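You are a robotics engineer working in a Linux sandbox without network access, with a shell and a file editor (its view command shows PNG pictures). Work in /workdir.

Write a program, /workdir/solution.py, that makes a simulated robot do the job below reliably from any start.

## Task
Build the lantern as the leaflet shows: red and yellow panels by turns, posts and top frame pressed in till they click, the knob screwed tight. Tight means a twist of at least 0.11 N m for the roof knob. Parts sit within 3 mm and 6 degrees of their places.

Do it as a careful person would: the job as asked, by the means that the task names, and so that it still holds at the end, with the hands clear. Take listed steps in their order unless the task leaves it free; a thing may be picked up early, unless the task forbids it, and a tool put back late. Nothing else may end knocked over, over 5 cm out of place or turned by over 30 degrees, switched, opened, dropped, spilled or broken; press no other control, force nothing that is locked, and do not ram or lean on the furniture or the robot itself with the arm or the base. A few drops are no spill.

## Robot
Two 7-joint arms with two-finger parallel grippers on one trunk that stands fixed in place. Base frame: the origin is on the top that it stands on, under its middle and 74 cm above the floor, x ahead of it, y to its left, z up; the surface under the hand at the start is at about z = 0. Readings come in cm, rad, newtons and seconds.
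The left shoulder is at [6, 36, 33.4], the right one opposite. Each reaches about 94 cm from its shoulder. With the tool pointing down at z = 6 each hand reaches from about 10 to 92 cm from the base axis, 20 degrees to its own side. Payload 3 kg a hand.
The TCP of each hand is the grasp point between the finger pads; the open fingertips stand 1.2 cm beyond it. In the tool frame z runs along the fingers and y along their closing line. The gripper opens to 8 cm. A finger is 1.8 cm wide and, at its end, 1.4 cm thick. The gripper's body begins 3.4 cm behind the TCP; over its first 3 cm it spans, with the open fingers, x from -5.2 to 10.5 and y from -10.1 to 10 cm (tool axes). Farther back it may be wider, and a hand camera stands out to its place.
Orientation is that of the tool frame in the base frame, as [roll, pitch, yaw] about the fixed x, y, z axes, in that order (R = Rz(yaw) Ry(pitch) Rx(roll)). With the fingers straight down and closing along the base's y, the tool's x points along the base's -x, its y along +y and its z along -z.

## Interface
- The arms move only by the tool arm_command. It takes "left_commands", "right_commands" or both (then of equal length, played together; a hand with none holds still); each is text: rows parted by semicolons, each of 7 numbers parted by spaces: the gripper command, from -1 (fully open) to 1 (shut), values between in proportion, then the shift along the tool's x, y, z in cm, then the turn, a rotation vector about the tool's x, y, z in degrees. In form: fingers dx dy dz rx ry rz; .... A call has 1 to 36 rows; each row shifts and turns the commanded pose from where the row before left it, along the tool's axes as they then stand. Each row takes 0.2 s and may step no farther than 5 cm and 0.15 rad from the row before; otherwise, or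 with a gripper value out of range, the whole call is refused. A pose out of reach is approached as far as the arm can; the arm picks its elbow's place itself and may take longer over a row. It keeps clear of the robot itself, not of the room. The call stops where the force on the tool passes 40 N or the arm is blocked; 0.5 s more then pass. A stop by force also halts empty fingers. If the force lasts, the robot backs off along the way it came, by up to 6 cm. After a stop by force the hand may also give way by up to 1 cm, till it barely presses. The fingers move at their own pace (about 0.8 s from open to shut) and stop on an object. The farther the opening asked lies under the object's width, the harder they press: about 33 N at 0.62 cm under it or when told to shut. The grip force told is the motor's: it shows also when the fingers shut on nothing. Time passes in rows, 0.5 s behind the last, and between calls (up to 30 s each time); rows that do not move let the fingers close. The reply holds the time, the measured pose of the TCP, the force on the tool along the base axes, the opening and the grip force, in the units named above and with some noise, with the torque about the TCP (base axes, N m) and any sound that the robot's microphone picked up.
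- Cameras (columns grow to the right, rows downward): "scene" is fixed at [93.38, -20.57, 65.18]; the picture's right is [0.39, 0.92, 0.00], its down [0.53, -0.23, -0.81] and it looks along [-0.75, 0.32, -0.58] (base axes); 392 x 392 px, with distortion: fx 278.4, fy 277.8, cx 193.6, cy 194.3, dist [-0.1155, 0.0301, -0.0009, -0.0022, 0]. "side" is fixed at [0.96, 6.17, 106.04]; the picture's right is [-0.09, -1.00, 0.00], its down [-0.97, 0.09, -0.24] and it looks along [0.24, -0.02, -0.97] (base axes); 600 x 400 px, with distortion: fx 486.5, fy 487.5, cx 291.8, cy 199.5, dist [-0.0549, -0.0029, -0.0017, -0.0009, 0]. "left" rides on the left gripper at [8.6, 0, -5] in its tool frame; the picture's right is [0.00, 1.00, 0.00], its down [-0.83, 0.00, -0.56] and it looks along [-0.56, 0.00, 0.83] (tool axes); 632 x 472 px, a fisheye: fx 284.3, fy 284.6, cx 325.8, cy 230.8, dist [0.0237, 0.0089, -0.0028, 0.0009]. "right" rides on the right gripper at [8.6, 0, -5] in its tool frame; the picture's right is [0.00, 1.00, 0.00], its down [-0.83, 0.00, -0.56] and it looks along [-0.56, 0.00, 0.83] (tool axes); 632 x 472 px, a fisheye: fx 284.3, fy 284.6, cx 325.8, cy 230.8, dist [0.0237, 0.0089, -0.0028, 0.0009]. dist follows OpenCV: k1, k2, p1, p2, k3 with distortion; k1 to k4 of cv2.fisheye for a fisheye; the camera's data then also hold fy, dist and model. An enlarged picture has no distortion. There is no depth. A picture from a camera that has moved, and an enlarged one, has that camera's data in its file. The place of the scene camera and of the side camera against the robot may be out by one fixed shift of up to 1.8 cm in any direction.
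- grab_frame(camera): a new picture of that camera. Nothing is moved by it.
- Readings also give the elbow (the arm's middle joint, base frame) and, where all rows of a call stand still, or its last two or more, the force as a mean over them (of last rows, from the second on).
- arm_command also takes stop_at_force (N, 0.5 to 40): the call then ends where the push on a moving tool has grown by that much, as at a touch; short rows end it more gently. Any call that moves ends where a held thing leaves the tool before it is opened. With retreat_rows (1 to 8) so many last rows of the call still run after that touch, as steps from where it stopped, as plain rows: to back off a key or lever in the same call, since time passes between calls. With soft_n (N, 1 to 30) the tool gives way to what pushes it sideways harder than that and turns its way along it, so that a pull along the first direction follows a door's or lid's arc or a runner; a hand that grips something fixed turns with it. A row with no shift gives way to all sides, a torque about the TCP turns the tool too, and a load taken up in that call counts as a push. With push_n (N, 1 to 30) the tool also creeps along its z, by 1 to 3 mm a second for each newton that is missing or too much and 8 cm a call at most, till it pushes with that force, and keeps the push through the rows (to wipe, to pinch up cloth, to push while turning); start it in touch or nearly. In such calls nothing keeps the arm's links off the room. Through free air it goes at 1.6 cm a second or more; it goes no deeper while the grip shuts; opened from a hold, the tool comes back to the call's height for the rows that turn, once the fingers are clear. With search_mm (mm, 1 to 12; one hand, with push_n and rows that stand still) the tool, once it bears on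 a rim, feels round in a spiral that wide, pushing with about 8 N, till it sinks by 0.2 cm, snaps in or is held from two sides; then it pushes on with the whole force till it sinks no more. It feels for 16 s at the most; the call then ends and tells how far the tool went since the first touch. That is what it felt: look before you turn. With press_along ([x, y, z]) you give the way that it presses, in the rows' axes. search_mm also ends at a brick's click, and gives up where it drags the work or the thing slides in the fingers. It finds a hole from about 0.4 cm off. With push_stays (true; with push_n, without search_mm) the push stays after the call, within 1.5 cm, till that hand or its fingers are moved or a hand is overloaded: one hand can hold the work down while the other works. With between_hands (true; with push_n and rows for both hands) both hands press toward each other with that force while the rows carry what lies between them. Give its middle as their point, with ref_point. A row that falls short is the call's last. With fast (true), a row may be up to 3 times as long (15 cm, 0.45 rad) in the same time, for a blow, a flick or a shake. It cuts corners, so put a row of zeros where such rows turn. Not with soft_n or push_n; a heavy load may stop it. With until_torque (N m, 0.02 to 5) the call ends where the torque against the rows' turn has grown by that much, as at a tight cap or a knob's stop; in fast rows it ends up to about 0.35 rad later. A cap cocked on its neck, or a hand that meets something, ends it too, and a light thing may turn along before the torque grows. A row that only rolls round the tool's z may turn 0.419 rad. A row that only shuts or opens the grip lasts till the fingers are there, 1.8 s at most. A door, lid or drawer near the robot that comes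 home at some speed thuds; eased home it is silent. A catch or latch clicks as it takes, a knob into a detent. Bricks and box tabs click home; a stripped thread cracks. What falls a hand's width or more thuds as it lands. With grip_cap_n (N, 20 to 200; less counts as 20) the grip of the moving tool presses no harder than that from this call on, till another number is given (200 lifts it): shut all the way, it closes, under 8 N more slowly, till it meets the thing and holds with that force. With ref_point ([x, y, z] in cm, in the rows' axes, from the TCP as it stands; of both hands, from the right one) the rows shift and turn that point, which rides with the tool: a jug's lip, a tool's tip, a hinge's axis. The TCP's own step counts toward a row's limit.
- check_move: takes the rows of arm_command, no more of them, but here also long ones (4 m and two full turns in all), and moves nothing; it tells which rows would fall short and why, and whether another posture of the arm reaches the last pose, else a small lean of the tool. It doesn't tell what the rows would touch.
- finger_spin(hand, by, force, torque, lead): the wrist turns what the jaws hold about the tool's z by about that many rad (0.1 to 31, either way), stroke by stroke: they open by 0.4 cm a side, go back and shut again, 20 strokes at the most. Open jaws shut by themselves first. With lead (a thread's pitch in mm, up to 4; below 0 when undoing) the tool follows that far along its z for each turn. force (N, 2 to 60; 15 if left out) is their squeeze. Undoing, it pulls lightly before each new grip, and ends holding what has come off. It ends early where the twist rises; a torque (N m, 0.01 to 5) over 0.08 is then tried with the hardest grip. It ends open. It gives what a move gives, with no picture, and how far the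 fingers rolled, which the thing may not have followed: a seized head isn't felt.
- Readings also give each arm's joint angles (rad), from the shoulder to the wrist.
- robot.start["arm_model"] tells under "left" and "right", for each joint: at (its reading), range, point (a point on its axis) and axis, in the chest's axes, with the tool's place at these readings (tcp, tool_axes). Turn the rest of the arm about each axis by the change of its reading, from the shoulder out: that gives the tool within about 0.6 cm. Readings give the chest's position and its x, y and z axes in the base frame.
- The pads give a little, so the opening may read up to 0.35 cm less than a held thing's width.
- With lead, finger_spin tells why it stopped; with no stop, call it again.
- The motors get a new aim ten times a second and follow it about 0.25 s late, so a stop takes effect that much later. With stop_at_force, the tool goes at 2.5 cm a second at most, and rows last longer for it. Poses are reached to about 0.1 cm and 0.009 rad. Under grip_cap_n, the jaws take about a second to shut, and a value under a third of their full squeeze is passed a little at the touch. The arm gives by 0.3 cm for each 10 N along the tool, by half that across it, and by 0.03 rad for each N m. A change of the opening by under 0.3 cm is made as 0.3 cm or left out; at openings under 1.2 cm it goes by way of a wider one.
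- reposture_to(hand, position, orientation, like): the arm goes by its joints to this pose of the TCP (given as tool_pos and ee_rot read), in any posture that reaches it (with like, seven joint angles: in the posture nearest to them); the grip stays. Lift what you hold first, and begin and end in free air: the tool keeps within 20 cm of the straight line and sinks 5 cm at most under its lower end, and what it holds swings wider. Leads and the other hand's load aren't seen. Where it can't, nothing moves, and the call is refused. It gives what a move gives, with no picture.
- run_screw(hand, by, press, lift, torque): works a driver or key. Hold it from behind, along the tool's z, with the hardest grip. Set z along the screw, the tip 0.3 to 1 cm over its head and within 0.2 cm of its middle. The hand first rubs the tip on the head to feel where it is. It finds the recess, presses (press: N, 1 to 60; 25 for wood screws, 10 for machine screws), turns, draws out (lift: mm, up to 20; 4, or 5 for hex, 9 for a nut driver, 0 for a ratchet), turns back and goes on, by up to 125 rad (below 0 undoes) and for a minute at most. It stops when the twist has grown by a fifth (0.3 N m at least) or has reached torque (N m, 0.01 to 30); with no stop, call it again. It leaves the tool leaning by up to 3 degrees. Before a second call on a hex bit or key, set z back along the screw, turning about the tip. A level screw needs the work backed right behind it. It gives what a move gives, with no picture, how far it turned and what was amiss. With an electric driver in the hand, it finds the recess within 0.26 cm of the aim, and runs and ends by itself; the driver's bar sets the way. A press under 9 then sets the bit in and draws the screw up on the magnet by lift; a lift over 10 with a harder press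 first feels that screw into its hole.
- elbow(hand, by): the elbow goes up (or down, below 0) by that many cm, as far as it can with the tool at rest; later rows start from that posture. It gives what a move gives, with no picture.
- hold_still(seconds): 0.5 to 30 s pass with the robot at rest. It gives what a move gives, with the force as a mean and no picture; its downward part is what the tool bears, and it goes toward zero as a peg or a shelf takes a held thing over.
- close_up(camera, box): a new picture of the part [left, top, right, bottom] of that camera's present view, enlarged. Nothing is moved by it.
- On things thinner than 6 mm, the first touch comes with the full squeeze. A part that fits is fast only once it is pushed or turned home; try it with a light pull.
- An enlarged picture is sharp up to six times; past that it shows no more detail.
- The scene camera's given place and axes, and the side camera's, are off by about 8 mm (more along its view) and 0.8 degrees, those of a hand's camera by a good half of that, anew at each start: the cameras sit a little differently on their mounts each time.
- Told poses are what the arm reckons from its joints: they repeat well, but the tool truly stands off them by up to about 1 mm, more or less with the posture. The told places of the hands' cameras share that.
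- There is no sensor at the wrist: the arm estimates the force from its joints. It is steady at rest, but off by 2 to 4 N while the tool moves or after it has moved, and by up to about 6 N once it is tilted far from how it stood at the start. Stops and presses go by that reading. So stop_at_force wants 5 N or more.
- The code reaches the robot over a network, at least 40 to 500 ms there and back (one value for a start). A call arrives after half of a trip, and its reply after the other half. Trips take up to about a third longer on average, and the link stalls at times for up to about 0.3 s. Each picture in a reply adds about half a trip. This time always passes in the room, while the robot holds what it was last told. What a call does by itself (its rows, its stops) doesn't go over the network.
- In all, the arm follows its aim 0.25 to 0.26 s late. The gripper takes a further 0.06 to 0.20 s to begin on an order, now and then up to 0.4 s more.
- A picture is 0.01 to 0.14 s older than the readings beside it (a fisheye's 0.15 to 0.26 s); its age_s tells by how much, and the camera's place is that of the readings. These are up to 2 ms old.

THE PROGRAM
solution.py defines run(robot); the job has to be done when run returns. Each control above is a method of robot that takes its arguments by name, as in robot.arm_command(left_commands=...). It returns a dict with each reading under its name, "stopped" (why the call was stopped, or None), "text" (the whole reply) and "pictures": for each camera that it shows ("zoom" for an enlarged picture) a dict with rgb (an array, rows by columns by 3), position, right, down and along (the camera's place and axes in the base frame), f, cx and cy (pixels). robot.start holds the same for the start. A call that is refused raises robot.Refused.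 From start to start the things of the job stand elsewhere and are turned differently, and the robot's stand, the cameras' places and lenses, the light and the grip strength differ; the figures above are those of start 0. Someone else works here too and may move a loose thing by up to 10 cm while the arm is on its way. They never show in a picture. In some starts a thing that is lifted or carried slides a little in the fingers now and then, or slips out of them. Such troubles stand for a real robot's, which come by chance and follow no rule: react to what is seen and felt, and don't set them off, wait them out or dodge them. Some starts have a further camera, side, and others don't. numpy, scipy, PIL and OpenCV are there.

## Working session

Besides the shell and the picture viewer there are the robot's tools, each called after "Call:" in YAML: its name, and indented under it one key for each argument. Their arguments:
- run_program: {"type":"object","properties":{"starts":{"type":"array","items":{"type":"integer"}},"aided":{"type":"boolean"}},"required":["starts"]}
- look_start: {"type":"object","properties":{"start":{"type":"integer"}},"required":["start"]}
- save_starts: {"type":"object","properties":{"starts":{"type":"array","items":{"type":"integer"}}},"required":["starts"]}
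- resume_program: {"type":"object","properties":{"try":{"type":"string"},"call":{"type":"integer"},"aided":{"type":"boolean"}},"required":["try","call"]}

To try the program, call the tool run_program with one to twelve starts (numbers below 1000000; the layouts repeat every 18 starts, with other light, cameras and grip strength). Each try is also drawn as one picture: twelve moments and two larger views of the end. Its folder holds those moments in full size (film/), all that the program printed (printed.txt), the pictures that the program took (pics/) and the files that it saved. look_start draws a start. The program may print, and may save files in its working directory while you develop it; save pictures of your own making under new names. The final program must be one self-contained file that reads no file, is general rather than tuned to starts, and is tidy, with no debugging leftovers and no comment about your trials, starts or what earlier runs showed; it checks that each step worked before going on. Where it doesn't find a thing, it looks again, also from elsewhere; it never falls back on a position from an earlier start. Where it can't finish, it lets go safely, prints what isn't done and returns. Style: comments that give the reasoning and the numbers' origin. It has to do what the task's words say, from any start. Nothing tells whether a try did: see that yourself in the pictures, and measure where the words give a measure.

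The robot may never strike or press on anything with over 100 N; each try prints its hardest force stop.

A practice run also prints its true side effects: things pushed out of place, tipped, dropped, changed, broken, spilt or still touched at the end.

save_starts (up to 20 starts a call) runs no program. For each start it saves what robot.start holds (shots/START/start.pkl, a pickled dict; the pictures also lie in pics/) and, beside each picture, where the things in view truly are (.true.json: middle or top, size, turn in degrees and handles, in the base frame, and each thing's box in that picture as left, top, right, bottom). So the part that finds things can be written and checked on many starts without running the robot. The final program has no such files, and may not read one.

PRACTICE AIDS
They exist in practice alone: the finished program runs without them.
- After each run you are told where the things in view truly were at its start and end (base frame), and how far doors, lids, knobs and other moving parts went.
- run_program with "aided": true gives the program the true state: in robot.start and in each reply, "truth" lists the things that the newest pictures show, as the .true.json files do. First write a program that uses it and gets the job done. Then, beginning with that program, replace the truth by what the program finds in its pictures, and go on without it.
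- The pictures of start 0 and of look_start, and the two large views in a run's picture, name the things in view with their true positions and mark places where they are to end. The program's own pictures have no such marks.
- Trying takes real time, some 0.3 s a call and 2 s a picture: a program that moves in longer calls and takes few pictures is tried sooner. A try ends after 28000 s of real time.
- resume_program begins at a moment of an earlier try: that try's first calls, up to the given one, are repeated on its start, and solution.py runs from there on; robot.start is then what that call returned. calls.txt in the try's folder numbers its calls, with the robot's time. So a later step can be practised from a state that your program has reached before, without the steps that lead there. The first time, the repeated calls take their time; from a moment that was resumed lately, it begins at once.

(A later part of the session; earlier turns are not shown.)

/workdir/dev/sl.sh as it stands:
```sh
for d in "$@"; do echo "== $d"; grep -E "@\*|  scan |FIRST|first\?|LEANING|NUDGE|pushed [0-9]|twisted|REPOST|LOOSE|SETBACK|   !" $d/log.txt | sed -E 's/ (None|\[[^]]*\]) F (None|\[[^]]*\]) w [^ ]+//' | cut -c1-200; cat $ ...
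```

```bash
cd /workdir; bash dev/sl.sh runs/052_start153; grep "fit#" runs/052_start153/log.txt | cut -c1-130
```

```text
== runs/052_start153
   5 FIRST 3.9 0 left (39.83 11.67 17.36 t18.0 h7 y-173)
   8       @* arm_ 1690.9 P[+5 +5  ?  ? -5  ?] seen 014 B[27.6, 5.9] y-88 t0
  10       @* clos  P[+5 +5  0  ? -5  ?] seen 0124 B[27.6, 5.9] y-88 t0
  11    scan 0.25 19.774 0.511 60 TRUE +0
  13 FIRST 3.8 0 left (29.94 19.13 16.96 t28.6 h27 y-94)
  17       @* clos  P[+5 +5  0 -5 -5 -5] seen 012345 B[27.6, 5.9] y-88 t0
  17    scan 4.75 15.355 0.673 37 TRUE +5
  20 FIRST 3.2 0 left (17.06 -2.45 17.28 t18.0 h-123 y57)
  26    scan 4.5 9.179 0.664 39 TRUE +5
  29 twisted [-0.428 -0.604  1.421  2.334  0.347  1.061  1.721]
  32 FIRST 3.0 0 left (29.72 -7.29 17.29 t18.0 h-63 y117)
  38    scan 4.5 17.676 0.766 38 TRUE +5
  41 FIRST 3.1 0 left (40.16 1.11 17.28 t18.0 h-4 y176)
  44    scan -4.75 19.899 0.605 60 TRUE -5
  47 FIRST 3.0 0 left (38.11 14.44 17.30 t18.0 h57 y-123)
  52    scan -4.75 28.833 0.416 60 TRUE -5
  52 LEANING {0: 0.25, 1: 4.75, 2: 4.5, 3: 4.5, 4: -4.75, 5: -4.75}
  65  first? 6.2 right (19.87 10.94 8.42 t55.0 h78 y96) right hand would fall short: row 8, 9, 10 (row 8: the arm would meet the other arm; short by 14.9 cm and 0.0 rad; another posture of the arm rea
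  65 FIRST 9.1 1 left (20.12 12.14 7.66 t68.8 h76 y83)
  71    ! 1004 arm_command ['left hand out of reach, approached as far as the arm can: row 1 (row 1: joint 4 at its end (1 is at the should']
  74       @* arm_ 1778.7 P[+5 +5  0 -6 -5 -5] seen 01234 B[27.6, 5.9] y-87 t0
  74   pushed 6.5 0 0.051 [ 0.007 -0.056 -0.031 -0.001  0.002  0.003] [-1.7  9.1  0.1]
  76       @* arm_ 1781.6 P[+5 +5  0 -5 -5 -5] seen 01234 B[27.6, 5.9] y-87 t0
  76    ! 1006 arm_command ['left hand out of reach, approached as far as the arm can: row 1 (row 1: joint 4 at its end (1 is at the should']
  77    ! 1008 arm_command ['left hand out of reach, approached as far as the arm can: row 1 (row 1: joint 4 at its end (1 is at the should']
  84 twisted [-1.019 -0.599  1.009  2.798  1.391  1.85   0.885]
  87  first? 5.1 left (20.84 10.77 5.60 t59.9 h175 y-173) left hand would fall short: row 7, 8, 9 (row 7: joint 4 at its end (1 is at the shoulder); short by 19.9 cm and 0.0 rad; another posture of th
  88 FIRST 5.7 1 left (19.72 1.41 7.27 t46.4 h154 y162)
 101 twisted [-0.323 -0.283  0.97   2.459 -2.473 -0.066 -0.183]
 107 FIRST 2.8 0 left (20.04 0.70 7.71 t57.3 h-83 y-94)
 116       @* arm_ 1838.4 P[+5 +5  0 -5 -5 -6] seen 0145 B[27.6, 5.9] y-87 t0
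 117       @* arm_ 1839.3 P[+5 +5  0 -5 -5 -7] seen 0145 B[27.6, 5.9] y-88 t0
 117   pushed 6.5 0 -0.027 [ 0.017 -0.039  0.01   0.002 -0.001  0.001] [-0.3  0.3  1.6]
 118       @* arm_ 1840.3 P[+5 +5  0 -5 -5 +3] seen 0145 B[27.6, 6.0] y-88 t0
 131 FIRST 1.8 0 left (35.53 1.13 7.55 t41.9 h-80 y-74)
 139 FIRST 2.3 0 left (36.16 9.86 8.47 t45.7 h-39 y-19)
 145 FIRST 0.0 0 left (29.33 3.22 37.42 t0.0 h-60 y120)
 154 FIRST 0.4 0 left (32.50 13.74 37.23 t15.0 h60 y-120)
 162 FIRST 0.6 0 left (18.43 0.68 35.52 t15.0 h-150 y30)
 175 twisted [-0.264 -0.869  1.091  2.365  0.536  1.22   1.019]
 177 FIRST 2.8 0 left (39.39 12.86 17.18 t18.0 h11 y-169)
 180    scan 0.25 24.6 0.62 60 TRUE +0
 182 FIRST 3.8 0 left (29.90 19.09 16.91 t28.6 h27 y-94)
 186    scan 4.75 15.425 0.653 37 TRUE +5
 189 FIRST 3.2 0 left (17.11 -2.47 17.25 t18.0 h-123 y57)
 194    scan 4.75 9.166 0.674 38 TRUE +5
 197 twisted [-0.431 -0.63   1.421  2.33   0.377  1.075  1.698]
 199 FIRST 3.0 0 left (29.72 -7.27 17.31 t18.0 h-63 y117)
 204    scan -3.5 29.487 0.453 60 TRUE -3
 206 FIRST 3.0 0 left (40.15 1.11 17.27 t18.0 h-3 y177)
 211    scan -5.0 19.817 0.635 60 TRUE -5
 214 FIRST 3.0 0 left (38.12 14.45 17.30 t18.0 h57 y-123)
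 217    scan -4.75 28.73 0.424 60 TRUE -5
 217 LEANING {0: 0.25, 1: 4.75, 2: 4.75, 3: -3.5, 4: -5.0, 5: -4.75}
 228  first? 6.4 right (19.71 10.90 9.78 t59.9 h74 y91) right hand would fall short: row 7, 8, 9, 10 (row 7: the arm is stretched; short by 1.8 cm and 0.07 rad; no clear posture reaches the last pose 
 231  first? 6.9 right (20.10 11.22 7.96 t48.5 h80 y95) right hand would fall short: row 8, 9, 10 (row 8: the arm would meet the other arm; short by 7.8 cm and 0.0 rad; another posture of the arm reac
 231 FIRST 8.6 2 left (19.63 11.66 8.48 t69.3 h72 y82)
 236    ! 1136 arm_command ['left hand out of reach, approached as far as the arm can: row 1 (row 1: joint 4 at its end (1 is at the should']
 238       @* arm_ 2005.3 P[+5 +5  0 -7 -5 +3] seen 012345 B[27.6, 5.9] y-88 t0
 238   pushed 7.1 0 -0.004 [ 0.036  0.028 -0.014  0.    -0.001  0.005] [-1.2  9.6 -0.9]
 241       @* arm_ 2008.2 P[+5 +5  0 -5 -5 +3] seen 012345 B[27.6, 5.9] y-87 t0
 248 twisted [ 2.011  0.607 -2.115  2.782  1.262  1.936  0.915]
 251  first? 5.4 left (20.62 10.49 5.39 t58.5 h176 y-170) left hand would fall short: row 7, 8, 9 (row 7: the arm would meet the robot's body; short by 10.4 cm and 0.0 rad; another posture of the arm 
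 253  first? 5.8 left (20.03 1.45 7.48 t55.4 h157 y165) left hand would fall short: row 8 (row 8: the arm would meet the robot's body; short by 3.1 cm and 0.0 rad; another posture of the arm reaches t
 254 FIRST 6.2 2 left (21.05 1.15 9.39 t56.7 h157 y175)
 263       @* arm_ 2044.2 P[+5 +5  0 -5 -6 +3] seen 01345 B[27.6, 5.9] y-87 t0
 264       @* arm_ 2045.1 P[+5 +5  0 -5 -6 +4] seen 01345 B[27.6, 5.9] y-87 t0
 264   pushed 6.5 0 0.018 [ 0.019 -0.01  -0.019  0.     0.001  0.004] [-3.8  6.3 -2.5]
 265       @* arm_ 2046.1 P[+5 +5  0 -5 +3 +4] seen 01345 B[27.6, 5.9] y-87 t0
 275 LOOSE left (13.27 4.47 14.89 t56.8 h157 y175) (19.63 -1.89 22.79 t56.8 h157 y175)
 278 FIRST 1.8 0 left (20.43 -0.68 7.57 t44.8 h-83 y-90)
 291 FIRST 1.8 0 left (28.13 -2.76 7.57 t42.4 h-45 y-49)
 300 FIRST 2.2 0 left (36.21 2.24 8.04 t42.6 h34 y20)
 304 twisted [ 1.283  0.387 -0.834  2.227  0.93   1.332  0.131]
 307 FIRST 0.0 0 left (29.32 3.21 37.43 t0.0 h-60 y120)
 315 FIRST 0.0 0 left (29.76 10.46 50.06 t0.0 h60 y-120)
 324 FIRST 0.6 0 left (18.44 0.69 35.44 t15.0 h-150 y30)
 335 twisted [ 0.182 -0.497  0.77   2.396  0.093  1.086  1.37 ]
 336 FIRST 3.0 0 left (38.79 9.27 19.12 t5.0 h-3 y177)
 342 FIRST 0.0 0 left (29.41 3.29 37.33 t0.0 h-60 y120)
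 347 FIRST 0.0 0 left (30.32 9.42 50.33 t0.0 h60 y-120)
 355 FIRST 0.6 0 left (18.45 0.68 35.49 t15.0 h-150 y30)
 366 twisted [ 0.08  -0.555  0.857  2.402  0.166  1.086  1.318]
 368 FIRST 3.1 0 left (36.16 16.40 16.78 t28.6 h-3 y-124)
 373 FIRST 0.0 0 left (29.40 3.31 37.29 t0.0 h-60 y120)
 379 FIRST 0.0 0 left (29.69 9.95 49.10 t0.0 h60 y-120)
 388 FIRST 0.6 0 left (18.41 0.73 35.47 t15.0 h-150 y30)
 399 twisted [ 0.073 -0.56   0.86   2.398  0.182  1.089  1.302]
 401 FIRST 3.5 0 left (16.34 4.95 18.74 t20.7 h-99 y-6)
 407 FIRST 0.0 0 left (29.40 3.31 37.34 t0.0 h-60 y120)
 414 FIRST 0.0 0 left (30.06 10.52 50.00 t0.0 h60 y-120)
 422 FIRST 0.6 0 left (18.43 0.69 35.46 t15.0 h-150 y30)
 433 twisted [ 0.195 -0.496  0.759  2.4    0.084  1.079  1.382]
 435 FIRST 3.1 0 left (39.90 11.93 17.16 t18.0 h7 y-173)
 439    scan 0.25 20.765 0.518 60 TRUE +0
 441 FIRST 3.8 0 left (29.89 19.10 16.88 t28.6 h27 y-94)
 445    scan 4.75 15.513 0.669 37 TRUE +5
 447 FIRST 3.2 0 left (17.09 -2.47 17.25 t18.0 h-123 y57)
 452    scan -3.0 19.398 0.523 60 TRUE -3
 456 twisted [-0.426 -0.627  1.417  2.33   0.368  1.073  1.707]
 458 FIRST 3.0 0 left (29.69 -7.32 17.30 t18.0 h-63 y117)
 462    scan -3.75 29.535 0.452 60 TRUE -4
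 464 FIRST 3.1 0 left (40.18 1.12 17.29 t18.0 h-3 y177)
 467    scan -4.75 19.807 0.614 60 TRUE -5
 470 FIRST 3.0 0 left (38.09 14.44 17.28 t18.0 h57 y-123)
 473    scan -4.75 28.842 0.417 60 TRUE -5
 473 LEANING {0: 0.25, 1: 4.75, 2: -3.0, 3: -3.75, 4: -4.75, 5: -4.75}
 483  first? 6.7 right (20.57 10.81 9.40 t58.8 h80 y100) right hand would fall short: row 7, 8, 9, 10 (row 7: the arm is stretched; short by 1.2 cm and 0.052 rad; no clear posture reaches the last pos
 486  first? 7.8 right (20.09 11.33 8.06 t51.6 h83 y93) right hand would fall short: row 8, 9, 10 (row 8: the arm would meet the other arm; short by 10.9 cm and 0.0 rad; another posture of the arm rea
 488  first? 14.6 right (28.77 14.33 5.75 t47.8 h116 y-55) right hand would fall short: row 4, 5, 6, 7 (row 4: the arm would meet the other arm; short by 5.9 cm and 0.07 rad; another posture of the ar
 498  first? 4.2 left (17.81 8.26 7.71 t42.4 h-128 y-142) left hand would fall short: row 9, 10, 11 (row 9: the arm would meet the robot's body; short by 2.2 cm and 0.0 rad; another posture of the arm
 502  first? 4.5 right (17.64 2.99 6.32 t49.9 h146 y-37) right hand would fall short: row 5, 6, 7 (row 5: the arm would meet the robot's body; short by 16.9 cm and 0.0 rad; another posture of the arm 
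 503 FIRST 5.0 2 left (18.89 9.92 8.29 t42.0 h-137 y-158)
 517 FIRST 2.0 0 left (19.64 -0.32 8.11 t51.4 h-77 y-89)
 531 FIRST 1.9 0 left (35.42 1.34 7.77 t41.6 h-78 y-71)
 539 FIRST 2.2 0 left (36.73 2.95 7.77 t41.9 h40 y27)
 576 FIRST 3.9 0 left (39.66 12.18 17.31 t18.0 h9 y-171)
 581    scan 0.0 21.387 0.528 60 TRUE +0
 583 FIRST 3.8 0 left (29.94 19.09 16.92 t28.6 h27 y-94)
 587    scan 4.75 15.604 0.679 37 TRUE +5
 589 FIRST 3.2 0 left (18.35 -3.63 16.83 t28.6 h-81 y40)
 593    scan -3.25 17.813 0.529 60 TRUE -3
 595 twisted [ 0.449  0.171  0.634  2.04  -0.25   1.454  1.824]
 597 FIRST 3.1 0 left (29.76 -7.27 17.28 t18.0 h-63 y117)
 601    scan -3.75 29.543 0.454 60 TRUE -4
 604 FIRST 3.1 0 left (40.16 1.16 17.28 t18.0 h-3 y177)
 607    scan -4.75 19.841 0.603 60 TRUE -5
 609 FIRST 3.0 0 left (39.23 13.60 17.31 t18.0 h49 y-131)
 612    scan -5.0 29.699 0.614 60 TRUE -5
 612 LEANING after 2 min {0: np.float64(0.0), 1: np.float64(4.75), 2: np.float64(-3.25), 3: np.float64(-3.75), 4: np.float64(-4.75), 5: np.float64(-5.0)}
Looking again: the lantern can't be made out.
Looking again: the lantern can't be made out.
Trying again: no hand gets there.
Trying again: the lantern can't be made out.
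Trying again: the lantern can't be made out.
Trying again: the lantern can't be made out.
Trying again: the lantern can't be made out.
left 5
  11   fit#1 lantern  (27.64 6.01 0.01 T0.0 y32.8) step [ 0.12  0.12 -0.06] [-0.  -0.   1.8] share 0.62 n236 dbt [0.04 0.02 0.03]
  17   fit#2 lantern  (27.57 6.00 -0.01 T0.1 y32.5) step [-0.06  0.03 -0.02] [ 0.1  0.  -0.3] share 0.74 n279 dbt [0.03 0.03 0.03]
  26   fit#3 lantern  (27.54 6.03 0.00 T0.1 y33.0) step [-0.01  0.04  0.02] [-0.1  0.   0.5] share 0.69 n243 dbt [0.04 0.02 0.03]
  38   fit#4 lantern  (27.61 6.01 -0.02 T0.2 y32.5) step [ 0.04 -0.06 -0.02] [-0.1 -0.2 -0.5] share 0.74 n271 dbt [0.02 0.04 0.03]
  44   fit#5 lantern  (27.62 5.98 -0.00 T0.2 y32.6) step [-0.   -0.03  0.01] [ 0.  -0.1  0.1] share 0.65 n226 dbt [0.03 0.03 0.03]
  52   fit#6 lantern  (27.62 6.03 -0.01 T0.1 y32.6) step [ 0.03  0.04 -0.  ] [ 0.1  0.1 -0. ] share 0.70 n257 dbt [0.04 0.02 0.03]
  70   fit#7 lantern  (27.59 6.04 -0.02 T0.2 y33.6) step [-0.02  0.03 -0.01] [ 0.  -0.   0.9] share 0.65 n158 dbt [0.04 0.06 0.07]
  93   fit#8 lantern  (27.58 6.04 -0.03 T0.2 y33.6) step [-0.01  0.01 -0.01] [ 0.  -0.   0.1] share 0.34 n39 dbt [0.08 0.09 0.08]
 112   fit#9 lantern  (27.62 6.06 -0.04 T0.2 y32.5) step [ 0.04  0.   -0.02] [-0.  -0.  -1.1] share 0.45 n84 dbt [0.05 0.05 0.07]
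 134   fit#10 lantern  (27.56 6.16 -0.04 T0.2 y33.1) step [0.   0.11 0.  ] [-0.  -0.   0.6] share 0.25 n15 dbt [0.16 0.12 0.08]
 143   fit#11 lantern  (27.76 5.79 -0.05 T0.2 y33.1) step [-0.02 -0.3  -0.01] [ 0.  -0.   0.6] share 0.24 n16 dbt [0.11 0.09 0.08]
 159   fit#12 lantern framed (26.52 4.53 -0.76 T7.9 y-22.5) step [0.64 0.26 0.17] [ 4.3 -3.9  0.1] share 0.24 n67 dbt [0.07 0.09 0
 160   fit#13 lantern framed (27.69 6.09 -0.11 T0.2 y-131.1) step [0.72 0.79 0.82] [10.  -5.9  0.1] share 0.70 n195 dbt [0.03 0.04
 160   fit#14 lantern framed (27.55 6.09 27.47 t0.4 h-165 y-158) step [-0.54 -0.5   0.18] [ 0.4 -2.2  0.1] share 0.48 n132 dbt [0.
 160   fit#15 lantern framed (27.69 6.10 -0.10 T0.2 y-76.4) step [0.67 0.76 0.7 ] [11.4  0.6  0.1] share 0.71 n196 dbt [0.03 0.04 
 169   fit#16 lantern framed (27.66 6.10 -0.10 T0.1 y157.1) step [0.9  0.28 0.51] [ 6.6 -8.7  0.1] share 0.71 n298 dbt [0.03 0.03 
 169   fit#17 lantern framed (27.68 6.11 -0.09 T0.1 y50.8) step [0.32 0.09 0.14] [ 6.6 -3.8  0.1] share 0.71 n293 dbt [0.03 0.03 0
 169   fit#18 lantern framed (27.68 6.11 -0.09 T0.1 y-129.0) step [ 0.41 -0.05  0.14] [ 6.2 -4.4  0.1] share 0.71 n292 dbt [0.03 0
 170   fit#19 lantern framed (27.65 6.10 -0.11 T0.0 y-84.5) step [ 1.12 -0.12  0.71] [  1.9 -10.2   0.1] share 0.72 n297 dbt [0.03
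 170   fit#20 lantern framed (28.13 5.22 2.40 T0.3 y24.9) step [-0.15  0.19 -0.  ] [-0.2 -0.2  0. ] share 0.10 n41 dbt [0.09 0.09 
 170   fit#21 lantern framed (28.16 5.25 2.40 T0.3 y25.5) step [-0.22  0.26 -0.  ] [-0.2 -0.2 -0. ] share 0.11 n46 dbt [0.1  0.08 
 171   fit#22 lantern framed (28.06 5.30 2.40 T0.1 y-21.4) step [-0.1   0.14  0.  ] [-0. -0.  0.] share 0.08 n34 dbt [0.09 0.08 0.
 171   fit#23 lantern framed (27.68 5.99 2.35 T0.5 y46.8) step [ 0.21 -0.06 -0.05] [0.2 0.5 0.1] share 0.15 n61 dbt [0.08 0.07 0.0
 180   fit#24 lantern  (27.63 5.97 -0.03 T0.1 y32.9) step [-0.09 -0.09  0.08] [-0.  -0.1 -2.5] share 0.63 n217 dbt [0.04 0.03 0.03
 186   fit#25 lantern  (27.62 6.00 -0.04 T0.1 y32.6) step [ 0.01  0.03 -0.01] [ 0.1  0.1 -0.3] share 0.79 n299 dbt [0.03 0.03 0.03
 193   fit#26 lantern  (27.58 6.04 0.01 T0.1 y32.9) step [-0.02  0.05  0.05] [-0.1  0.1  0.3] share 0.69 n240 dbt [0.04 0.02 0.03]
 204   fit#27 lantern  (27.59 5.99 -0.03 T0.2 y32.6) step [-0.02 -0.05 -0.04] [-0.1 -0.1 -0.3] share 0.62 n229 dbt [0.02 0.04 0.03
 211   fit#28 lantern  (27.63 6.00 -0.01 T0.2 y32.6) step [ 0.04 -0.01  0.02] [ 0.1 -0.1  0. ] share 0.65 n233 dbt [0.03 0.03 0.03
 217   fit#29 lantern  (27.60 6.02 0.00 T0.2 y32.7) step [-0.01  0.04  0.02] [0.1 0.  0. ] share 0.68 n243 dbt [0.04 0.02 0.03]
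 235   fit#30 lantern  (27.62 6.06 -0.01 T0.2 y33.5) step [ 0.03  0.02 -0.02] [-0.  -0.   0.8] share 0.65 n142 dbt [0.04 0.06 0.07
 260   fit#31 lantern  (27.61 6.06 -0.03 T0.2 y33.1) step [-0.01  0.   -0.01] [-0.  -0.  -0.4] share 0.45 n69 dbt [0.05 0.06 0.08]
 282   fit#32 lantern  (27.61 6.12 -0.03 T0.2 y33.4) step [0.04 0.05 0.  ] [0.  0.  0.3] share 0.33 n32 dbt [0.09 0.1  0.08]
 294   fit#33 lantern  (27.61 6.13 -0.03 T0.2 y32.8) step [0.05 0.06 0.  ] [-0.   0.  -0.3] share 0.24 n14 dbt [0.11 0.08 0.08]
 303   fit#34 lantern  (27.57 6.02 -0.03 T0.2 y32.7) step [-0.06 -0.01  0.  ] [-0.  -0.  -0.4] share 0.26 n7 dbt [0.14 0.18 0.08]
 320   fit#35 lantern framed (27.64 6.08 -0.22 T0.2 y-23.3) step [1.08 0.75 0.67] [14.6 -9.2  0. ] share 0.72 n208 dbt [0.05 0.05 
 320   fit#36 lantern framed (27.68 6.09 -0.20 T0.1 y-129.4) step [0.61 0.92 0.6 ] [14.9 -6.2  0.1] share 0.74 n212 dbt [0.05 0.05
 320   fit#37 lantern framed (27.68 6.10 -0.17 T0.1 y-88.9) step [0.76 1.02 0.23] [11.4 -1.   0.1] share 0.75 n214 dbt [0.05 0.05 
 321   fit#38 lantern framed (27.74 6.15 -0.17 T0.3 y-128.0) step [-0.1   0.39  0.41] [11.5 -0.5  0.1] share 0.75 n212 dbt [0.05 0
 321   fit#39 lantern framed (27.92 5.85 2.36 T0.7 y27.9) step [-0.5   0.92 -0.04] [-0.7 -0.1  0. ] share 0.22 n64 dbt [0.09 0.07 
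 321   fit#40 lantern framed (27.85 5.83 2.35 T0.8 y27.5) step [-0.46  0.94 -0.05] [-0.8  0.   0.1] share 0.23 n65 dbt [0.09 0.08 
 321   fit#41 lantern framed (27.88 5.88 2.35 T0.6 y3.7) step [-0.45  0.78 -0.05] [-0.6 -0.   0. ] share 0.23 n66 dbt [0.08 0.07 0
 322   fit#42 lantern framed (27.92 5.87 2.35 T0.5 y37.2) step [-0.43  0.81 -0.05] [-0.5 -0.   0. ] share 0.24 n68 dbt [0.08 0.07 
 330   fit#43 lantern framed (27.69 6.11 -0.12 T0.1 y-96.2) step [ 0.56  0.35 -0.24] [ 8.3 -3.6  0.1] share 0.74 n311 dbt [0.04 0.
 330   fit#44 lantern framed (27.71 6.13 -0.13 T0.1 y12.5) step [ 0.06 -0.17 -0.01] [6.3 0.9 0.1] share 0.75 n314 dbt [0.04 0.04 0
 330   fit#45 lantern framed (27.76 6.15 -0.11 T0.3 y176.4) step [-0.85 -0.33 -0.36] [-3.6 11.1  0.1] share 0.73 n309 dbt [0.04 0.
 331   fit#46 lantern framed (27.44 6.14 27.43 t0.9 h177 y88) step [ 0.86 -0.2  -0.41] [1.5 2.7 0.1] share 0.48 n204 dbt [0.06 0.0
 331   fit#47 lantern framed (27.88 5.82 2.33 T0.6 y25.3) step [-0.45  0.9  -0.08] [-0.6 -0.   0. ] share 0.18 n77 dbt [0.08 0.07 
 331   fit#48 lantern framed (28.08 5.18 2.41 T0.1 y25.8) step [-0.24  0.19  0.01] [-0.1 -0.1  0. ] share 0.12 n51 dbt [0.09 0.09 
 331   fit#49 lantern framed (28.07 5.14 2.41 T0.3 y24.9) step [-0.22  0.24  0.01] [-0.2 -0.1  0. ] share 0.11 n47 dbt [0.09 0.09 
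 331   fit#50 lantern framed (27.94 5.84 2.34 T0.5 y5.5) step [-0.45  0.74 -0.06] [-0.5 -0.1  0. ] share 0.19 n79 dbt [0.08 0.07 0
 340   fit#51 lantern  (27.32 5.92 -0.11 T0.2 y12.4) step [-0.42 -0.12  0.02] [ 0.  -0.  -0.1] share 0.20 n39 dbt [0.07 0.05 0.06]
 352   fit#52 lantern framed (27.69 6.10 -0.20 T0.2 y32.3) step [0.6  1.17 0.32] [13.9  0.2  0.1] share 0.74 n211 dbt [0.05 0.05 0
 352   fit#53 lantern framed (27.68 6.10 -0.21 T0.2 y-87.9) step [0.65 1.17 0.44] [13.   0.5  0.1] share 0.74 n211 dbt [0.05 0.05 
 352   fit#54 lantern framed (27.50 5.95 -0.28 T0.9 y158.2) step [ 1.09  1.06 -0.1 ] [ 15.5 -11.1   0. ] share 0.72 n210 dbt [0.05
 352   fit#55 lantern framed (27.74 6.11 -0.14 T0.3 y-56.8) step [ 0.29  1.1  -0.45] [15.5 -4.   0.2] share 0.74 n213 dbt [0.05 0.
 353   fit#56 lantern framed (27.88 5.83 2.35 T0.8 y27.6) step [-0.47  0.94 -0.05] [-0.8  0.   0. ] share 0.24 n69 dbt [0.09 0.08 
 353   fit#57 lantern framed (27.90 5.82 2.35 T0.8 y26.7) step [-0.48  0.93 -0.05] [-0.8 -0.   0.1] share 0.23 n67 dbt [0.09 0.08 
 353   fit#58 lantern framed (27.90 5.87 2.35 T0.6 y4.2) step [-0.44  0.8  -0.05] [-0.6 -0.   0.1] share 0.21 n61 dbt [0.09 0.08 0
 353   fit#59 lantern framed (27.86 5.84 2.35 T0.7 y52.3) step [-0.35  0.93 -0.05] [-0.6  0.1  0.1] share 0.23 n65 dbt [0.09 0.08 
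 361   fit#60 lantern framed (27.68 6.15 -0.17 T0.1 y123.2) step [ 0.18 -0.38  0.47] [-0.3 -2.7  0.1] share 0.74 n309 dbt [0.04 0.
 361   fit#61 lantern framed (27.55 6.06 27.39 t0.5 h-151 y134) step [-0.07  0.62 -0.02] [-6.7 -3.   0. ] share 0.49 n208 dbt [0.0
 361   fit#62 lantern framed (27.70 6.15 -0.14 T0.2 y-175.5) step [ 0.06 -0.12 -0.27] [-0.4 -2.5  0.1] share 0.73 n304 dbt [0.04 0
 361   fit#63 lantern framed (27.69 6.14 -0.17 T0.2 y70.4) step [0.1  0.26 0.47] [-1.8 -4.   0.1] share 0.73 n308 dbt [0.04 0.04 0
 362   fit#64 lantern framed (27.86 5.78 2.33 T0.7 y12.0) step [-0.39  1.07 -0.07] [-0.7  0.1  0. ] share 0.19 n80 dbt [0.08 0.07 
 362   fit#65 lantern framed (28.15 5.11 2.41 T0.2 y26.1) step [-0.23  0.14  0.01] [-0.1 -0.2  0. ] share 0.11 n47 dbt [0.09 0.09 
 362   fit#66 lantern framed (27.86 5.81 2.33 T0.6 y11.6) step [-0.3   0.92 -0.07] [-0.6  0.1  0. ] share 0.18 n77 dbt [0.08 0.07 
 363   fit#67 lantern framed (28.04 5.19 2.41 T0.1 y49.1) step [-0.13  0.16  0.01] [-0.1  0.   0. ] share 0.12 n49 dbt [0.09 0.09 
 371   fit#68 lantern  (27.93 5.41 -0.16 T0.2 y58.7) step [-0.55 -0.55  0.01] [ 0.1 -0.  -4.4] share 0.27 n81 dbt [0.07 0.03 0.05]
 385   fit#69 lantern framed (27.66 6.13 -0.21 T0.1 y108.2) step [0.67 0.71 0.78] [13.4 -5.3  0.1] share 0.74 n212 dbt [0.05 0.05 
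 385   fit#70 lantern framed (27.67 6.11 -0.18 T0.2 y153.7) step [0.78 1.27 0.42] [14.6  0.3  0.1] share 0.74 n211 dbt [0.05 0.05 
 386   fit#71 lantern framed (27.69 6.21 -0.17 T0.4 y-157.8) step [0.81 0.28 0.32] [-5.1 -3.5 -0. ] share 0.75 n213 dbt [0.05 0.05
 386   fit#72 lantern framed (27.79 6.14 -0.09 T0.6 y-56.8) step [-0.43  0.88 -0.63] [13.4  3.5  0.3] share 0.74 n209 dbt [0.04 0.
 386   fit#73 lantern framed (27.90 5.86 2.35 T0.6 y27.6) step [-0.49  0.86 -0.05] [-0.6 -0.   0.1] share 0.22 n64 dbt [0.09 0.07 
 386   fit#74 lantern framed (27.85 5.88 2.35 T0.6 y3.1) step [-0.43  0.75 -0.05] [-0.6  0.1  0.1] share 0.25 n70 dbt [0.09 0.07 0
 386   fit#75 lantern framed (27.89 5.81 2.34 T0.7 y23.0) step [-0.37  0.98 -0.06] [-0.7 -0.   0.1] share 0.21 n59 dbt [0.09 0.07 
 387   fit#76 lantern framed (27.90 5.86 2.35 T0.6 y36.0) step [-0.42  0.87 -0.05] [-0.6 -0.   0.1] share 0.21 n60 dbt [0.09 0.08 
 394   fit#77 lantern framed (27.66 6.15 -0.14 T0.1 y122.9) step [ 0.41 -0.24  0.47] [ 0.  -5.1  0.1] share 0.74 n310 dbt [0.04 0.
 394   fit#78 lantern framed (27.67 6.14 -0.11 T0.1 y9.4) step [ 0.33  0.04 -0.26] [5.7 1.4 0.1] share 0.74 n312 dbt [0.04 0.04 0.
 394   fit#79 lantern framed (27.51 6.21 27.45 t0.6 h155 y76) step [-0.23 -0.81 -0.96] [7.4 1.1 0.2] share 0.48 n203 dbt [0.06 0.0
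 395   fit#80 lantern framed (27.70 6.16 -0.13 T0.2 y-120.0) step [-0.19 -0.43  0.36] [-0.3  5.   0.1] share 0.74 n314 dbt [0.04 0
 395   fit#81 lantern framed (27.86 5.85 2.32 T0.6 y26.2) step [-0.49  0.85 -0.08] [-0.6  0.   0.1] share 0.22 n93 dbt [0.08 0.07 
 395   fit#82 lantern framed (27.81 5.82 2.33 T0.7 y13.2) step [-0.32  0.92 -0.07] [-0.6  0.2  0. ] share 0.19 n78 dbt [0.08 0.07 
 396   fit#83 lantern framed (27.83 5.80 2.32 T0.9 y4.4) step [-0.46  0.82 -0.08] [-0.9 -0.   0. ] share 0.18 n76 dbt [0.08 0.07 0
 396   fit#84 lantern framed (28.12 5.22 2.41 T0.2 y48.4) step [-0.13  0.3   0.01] [-0.2 -0.2  0. ] share 0.10 n42 dbt [0.09 0.09 
 404   fit#85 lantern  (27.53 5.78 -0.11 T0.3 y111.8) step [-0.24  0.34  0.03] [-0.   0.  -8.2] share 0.15 n36 dbt [0.07 0.07 0.07
 419   fit#86 lantern framed (27.69 6.10 -0.16 T0.2 y-147.9) step [0.59 1.16 0.41] [12.3  0.9  0.1] share 0.75 n214 dbt [0.05 0.05
 419   fit#87 lantern framed (27.63 6.09 -0.23 T0.1 y155.6) step [0.92 0.6  1.13] [11.9 -5.3  0. ] share 0.72 n206 dbt [0.05 0.05 
 419   fit#88 lantern framed (27.44 5.94 27.38 t1.1 h-139 y111) step [0.32 0.71 0.94] [-0.2 -1.  -0. ] share 0.53 n152 dbt [0.08 0
 419   fit#89 lantern framed (27.66 6.13 -0.19 T0.1 y-74.5) step [0.84 0.56 0.64] [10.8 -4.1  0. ] share 0.75 n213 dbt [0.05 0.05 
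 419   fit#90 lantern framed (27.88 5.83 2.35 T0.7 y27.2) step [-0.51  0.95 -0.05] [-0.7 -0.   0.1] share 0.22 n63 dbt [0.09 0.07 
 420   fit#91 lantern framed (27.89 5.84 2.35 T0.7 y27.2) step [-0.52  0.9  -0.05] [-0.7 -0.1  0.1] share 0.22 n63 dbt [0.09 0.07 
 420   fit#92 lantern framed (27.88 5.86 2.35 T0.6 y3.6) step [-0.43  0.75 -0.05] [-0.6 -0.   0.1] share 0.22 n63 dbt [0.09 0.07 0
 420   fit#93 lantern framed (27.89 5.84 2.35 T0.6 y55.3) step [-0.34  1.01 -0.05] [-0.6  0.   0.1] share 0.21 n60 dbt [0.09 0.07 
 427   fit#94 lantern framed (27.69 6.13 -0.12 T0.1 y-57.0) step [-0.06  0.04  0.  ] [ 1.6 -1.8  0.1] share 0.73 n306 dbt [0.04 0.
 428   fit#95 lantern framed (27.43 6.19 27.46 t0.9 h167 y-164) step [ 0.93 -0.79 -0.81] [4.4 6.4 0.1] share 0.49 n208 dbt [0.05 0
 428   fit#96 lantern framed (27.50 6.13 27.44 t0.6 h177 y-95) step [ 0.72  0.02 -0.38] [ 3.4 -0.7  0.1] share 0.48 n200 dbt [0.06
 428   fit#97 lantern framed (27.67 6.12 -0.13 T0.1 y-89.1) step [0.77 0.33 0.37] [ 4.3 -0.8  0.1] share 0.75 n315 dbt [0.04 0.04 
 428   fit#98 lantern framed (27.84 5.82 2.32 T0.7 y26.6) step [-0.53  0.84 -0.08] [-0.7 -0.   0. ] share 0.17 n71 dbt [0.08 0.07 
 429   fit#99 lantern framed (27.82 5.81 2.32 T0.6 y12.1) step [-0.37  0.98 -0.08] [-0.6  0.1  0. ] share 0.19 n79 dbt [0.08 0.07 
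 429   fit#100 lantern framed (27.92 5.86 2.33 T0.5 y4.7) step [-0.44  0.79 -0.07] [-0.5 -0.2  0. ] share 0.20 n82 dbt [0.08 0.07 
 429   fit#101 lantern framed (28.03 5.12 2.42 T0.2 y48.8) step [-0.14  0.2   0.02] [-0.2  0.   0. ] share 0.12 n51 dbt [0.08 0.09
 438   fit#102 lantern  (27.61 5.99 -0.06 T0.2 y32.9) step [-0.12 -0.09  0.07] [-0.  -0.1  1.9] share 0.68 n241 dbt [0.04 0.02 0.0
 445   fit#103 lantern  (27.60 6.01 -0.04 T0.1 y32.6) step [0.   0.02 0.02] [ 0.2  0.1 -0.3] share 0.77 n293 dbt [0.03 0.03 0.03]
 452   fit#104 lantern  (27.58 6.00 0.00 T0.1 y32.8) step [-0.02  0.    0.04] [-0.2  0.1  0.2] share 0.64 n225 dbt [0.04 0.02 0.03
 462   fit#105 lantern  (27.62 6.00 -0.01 T0.2 y32.6) step [ 0.03 -0.02 -0.02] [-0.1 -0.1 -0.2] share 0.62 n225 dbt [0.02 0.04 0.0
 467   fit#106 lantern  (27.62 5.97 -0.03 T0.2 y32.7) step [-0.02 -0.02 -0.01] [ 0.1 -0.1  0.1] share 0.66 n230 dbt [0.03 0.03 0.0
 473   fit#107 lantern  (27.62 6.03 0.01 T0.2 y32.6) step [0.03 0.05 0.04] [ 0.1  0.  -0.1] share 0.72 n263 dbt [0.04 0.02 0.03]
 510   fit#108 lantern  (27.60 6.00 0.01 T0.2 y32.9) step [-0.03 -0.02  0.  ] [-0.   0.   0.2] share 0.26 n6 dbt [0.18 0.13 0.08]
 521   fit#109 lantern  (27.62 6.15 0.01 T0.2 y33.0) step [0.07 0.1  0.  ] [-0.  -0.   0.4] share 0.40 n42 dbt [0.08 0.1  0.08]
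 533   fit#110 lantern  (27.56 6.16 0.01 T0.2 y33.0) step [0.02 0.14 0.  ] [-0.  -0.   0.4] share 0.19 n10 dbt [0.16 0.14 0.08]
 542   fit#111 lantern  (27.56 6.02 0.01 T0.2 y32.1) step [-0.05  0.02  0.  ] [-0.  -0.  -0.5] share 0.16 n6 dbt [0.14 0.17 0.08]
 581   fit#112 lantern  (27.63 6.00 -0.03 T0.2 y32.7) step [-0.01 -0.04 -0.04] [ 0.  -0.   0.1] share 0.63 n238 dbt [0.04 0.02 0.0
 586   fit#113 lantern  (27.61 5.99 -0.04 T0.2 y32.6) step [-0.02  0.01 -0.01] [ 0.1  0.1 -0.1] share 0.77 n291 dbt [0.03 0.03 0.0
 593   fit#114 lantern  (27.62 6.05 -0.00 T0.0 y32.9) step [0.04 0.04 0.04] [-0.1  0.1  0.3] share 0.67 n237 dbt [0.04 0.02 0.04]
 601   fit#115 lantern  (27.59 6.02 -0.02 T0.1 y32.7) step [-0.04 -0.01 -0.02] [-0.1 -0.1 -0.3] share 0.64 n225 dbt [0.02 0.04 0.0
 607   fit#116 lantern  (27.64 5.98 0.00 T0.2 y32.5) step [ 0.02 -0.06  0.02] [ 0.1 -0.1 -0.1] share 0.65 n236 dbt [0.03 0.03 0.03
 612   fit#117 lantern  (27.61 6.00 0.01 T0.2 y32.7) step [-0.01  0.03  0.01] [0.1 0.  0.2] share 0.64 n232 dbt [0.04 0.02 0.03]
```

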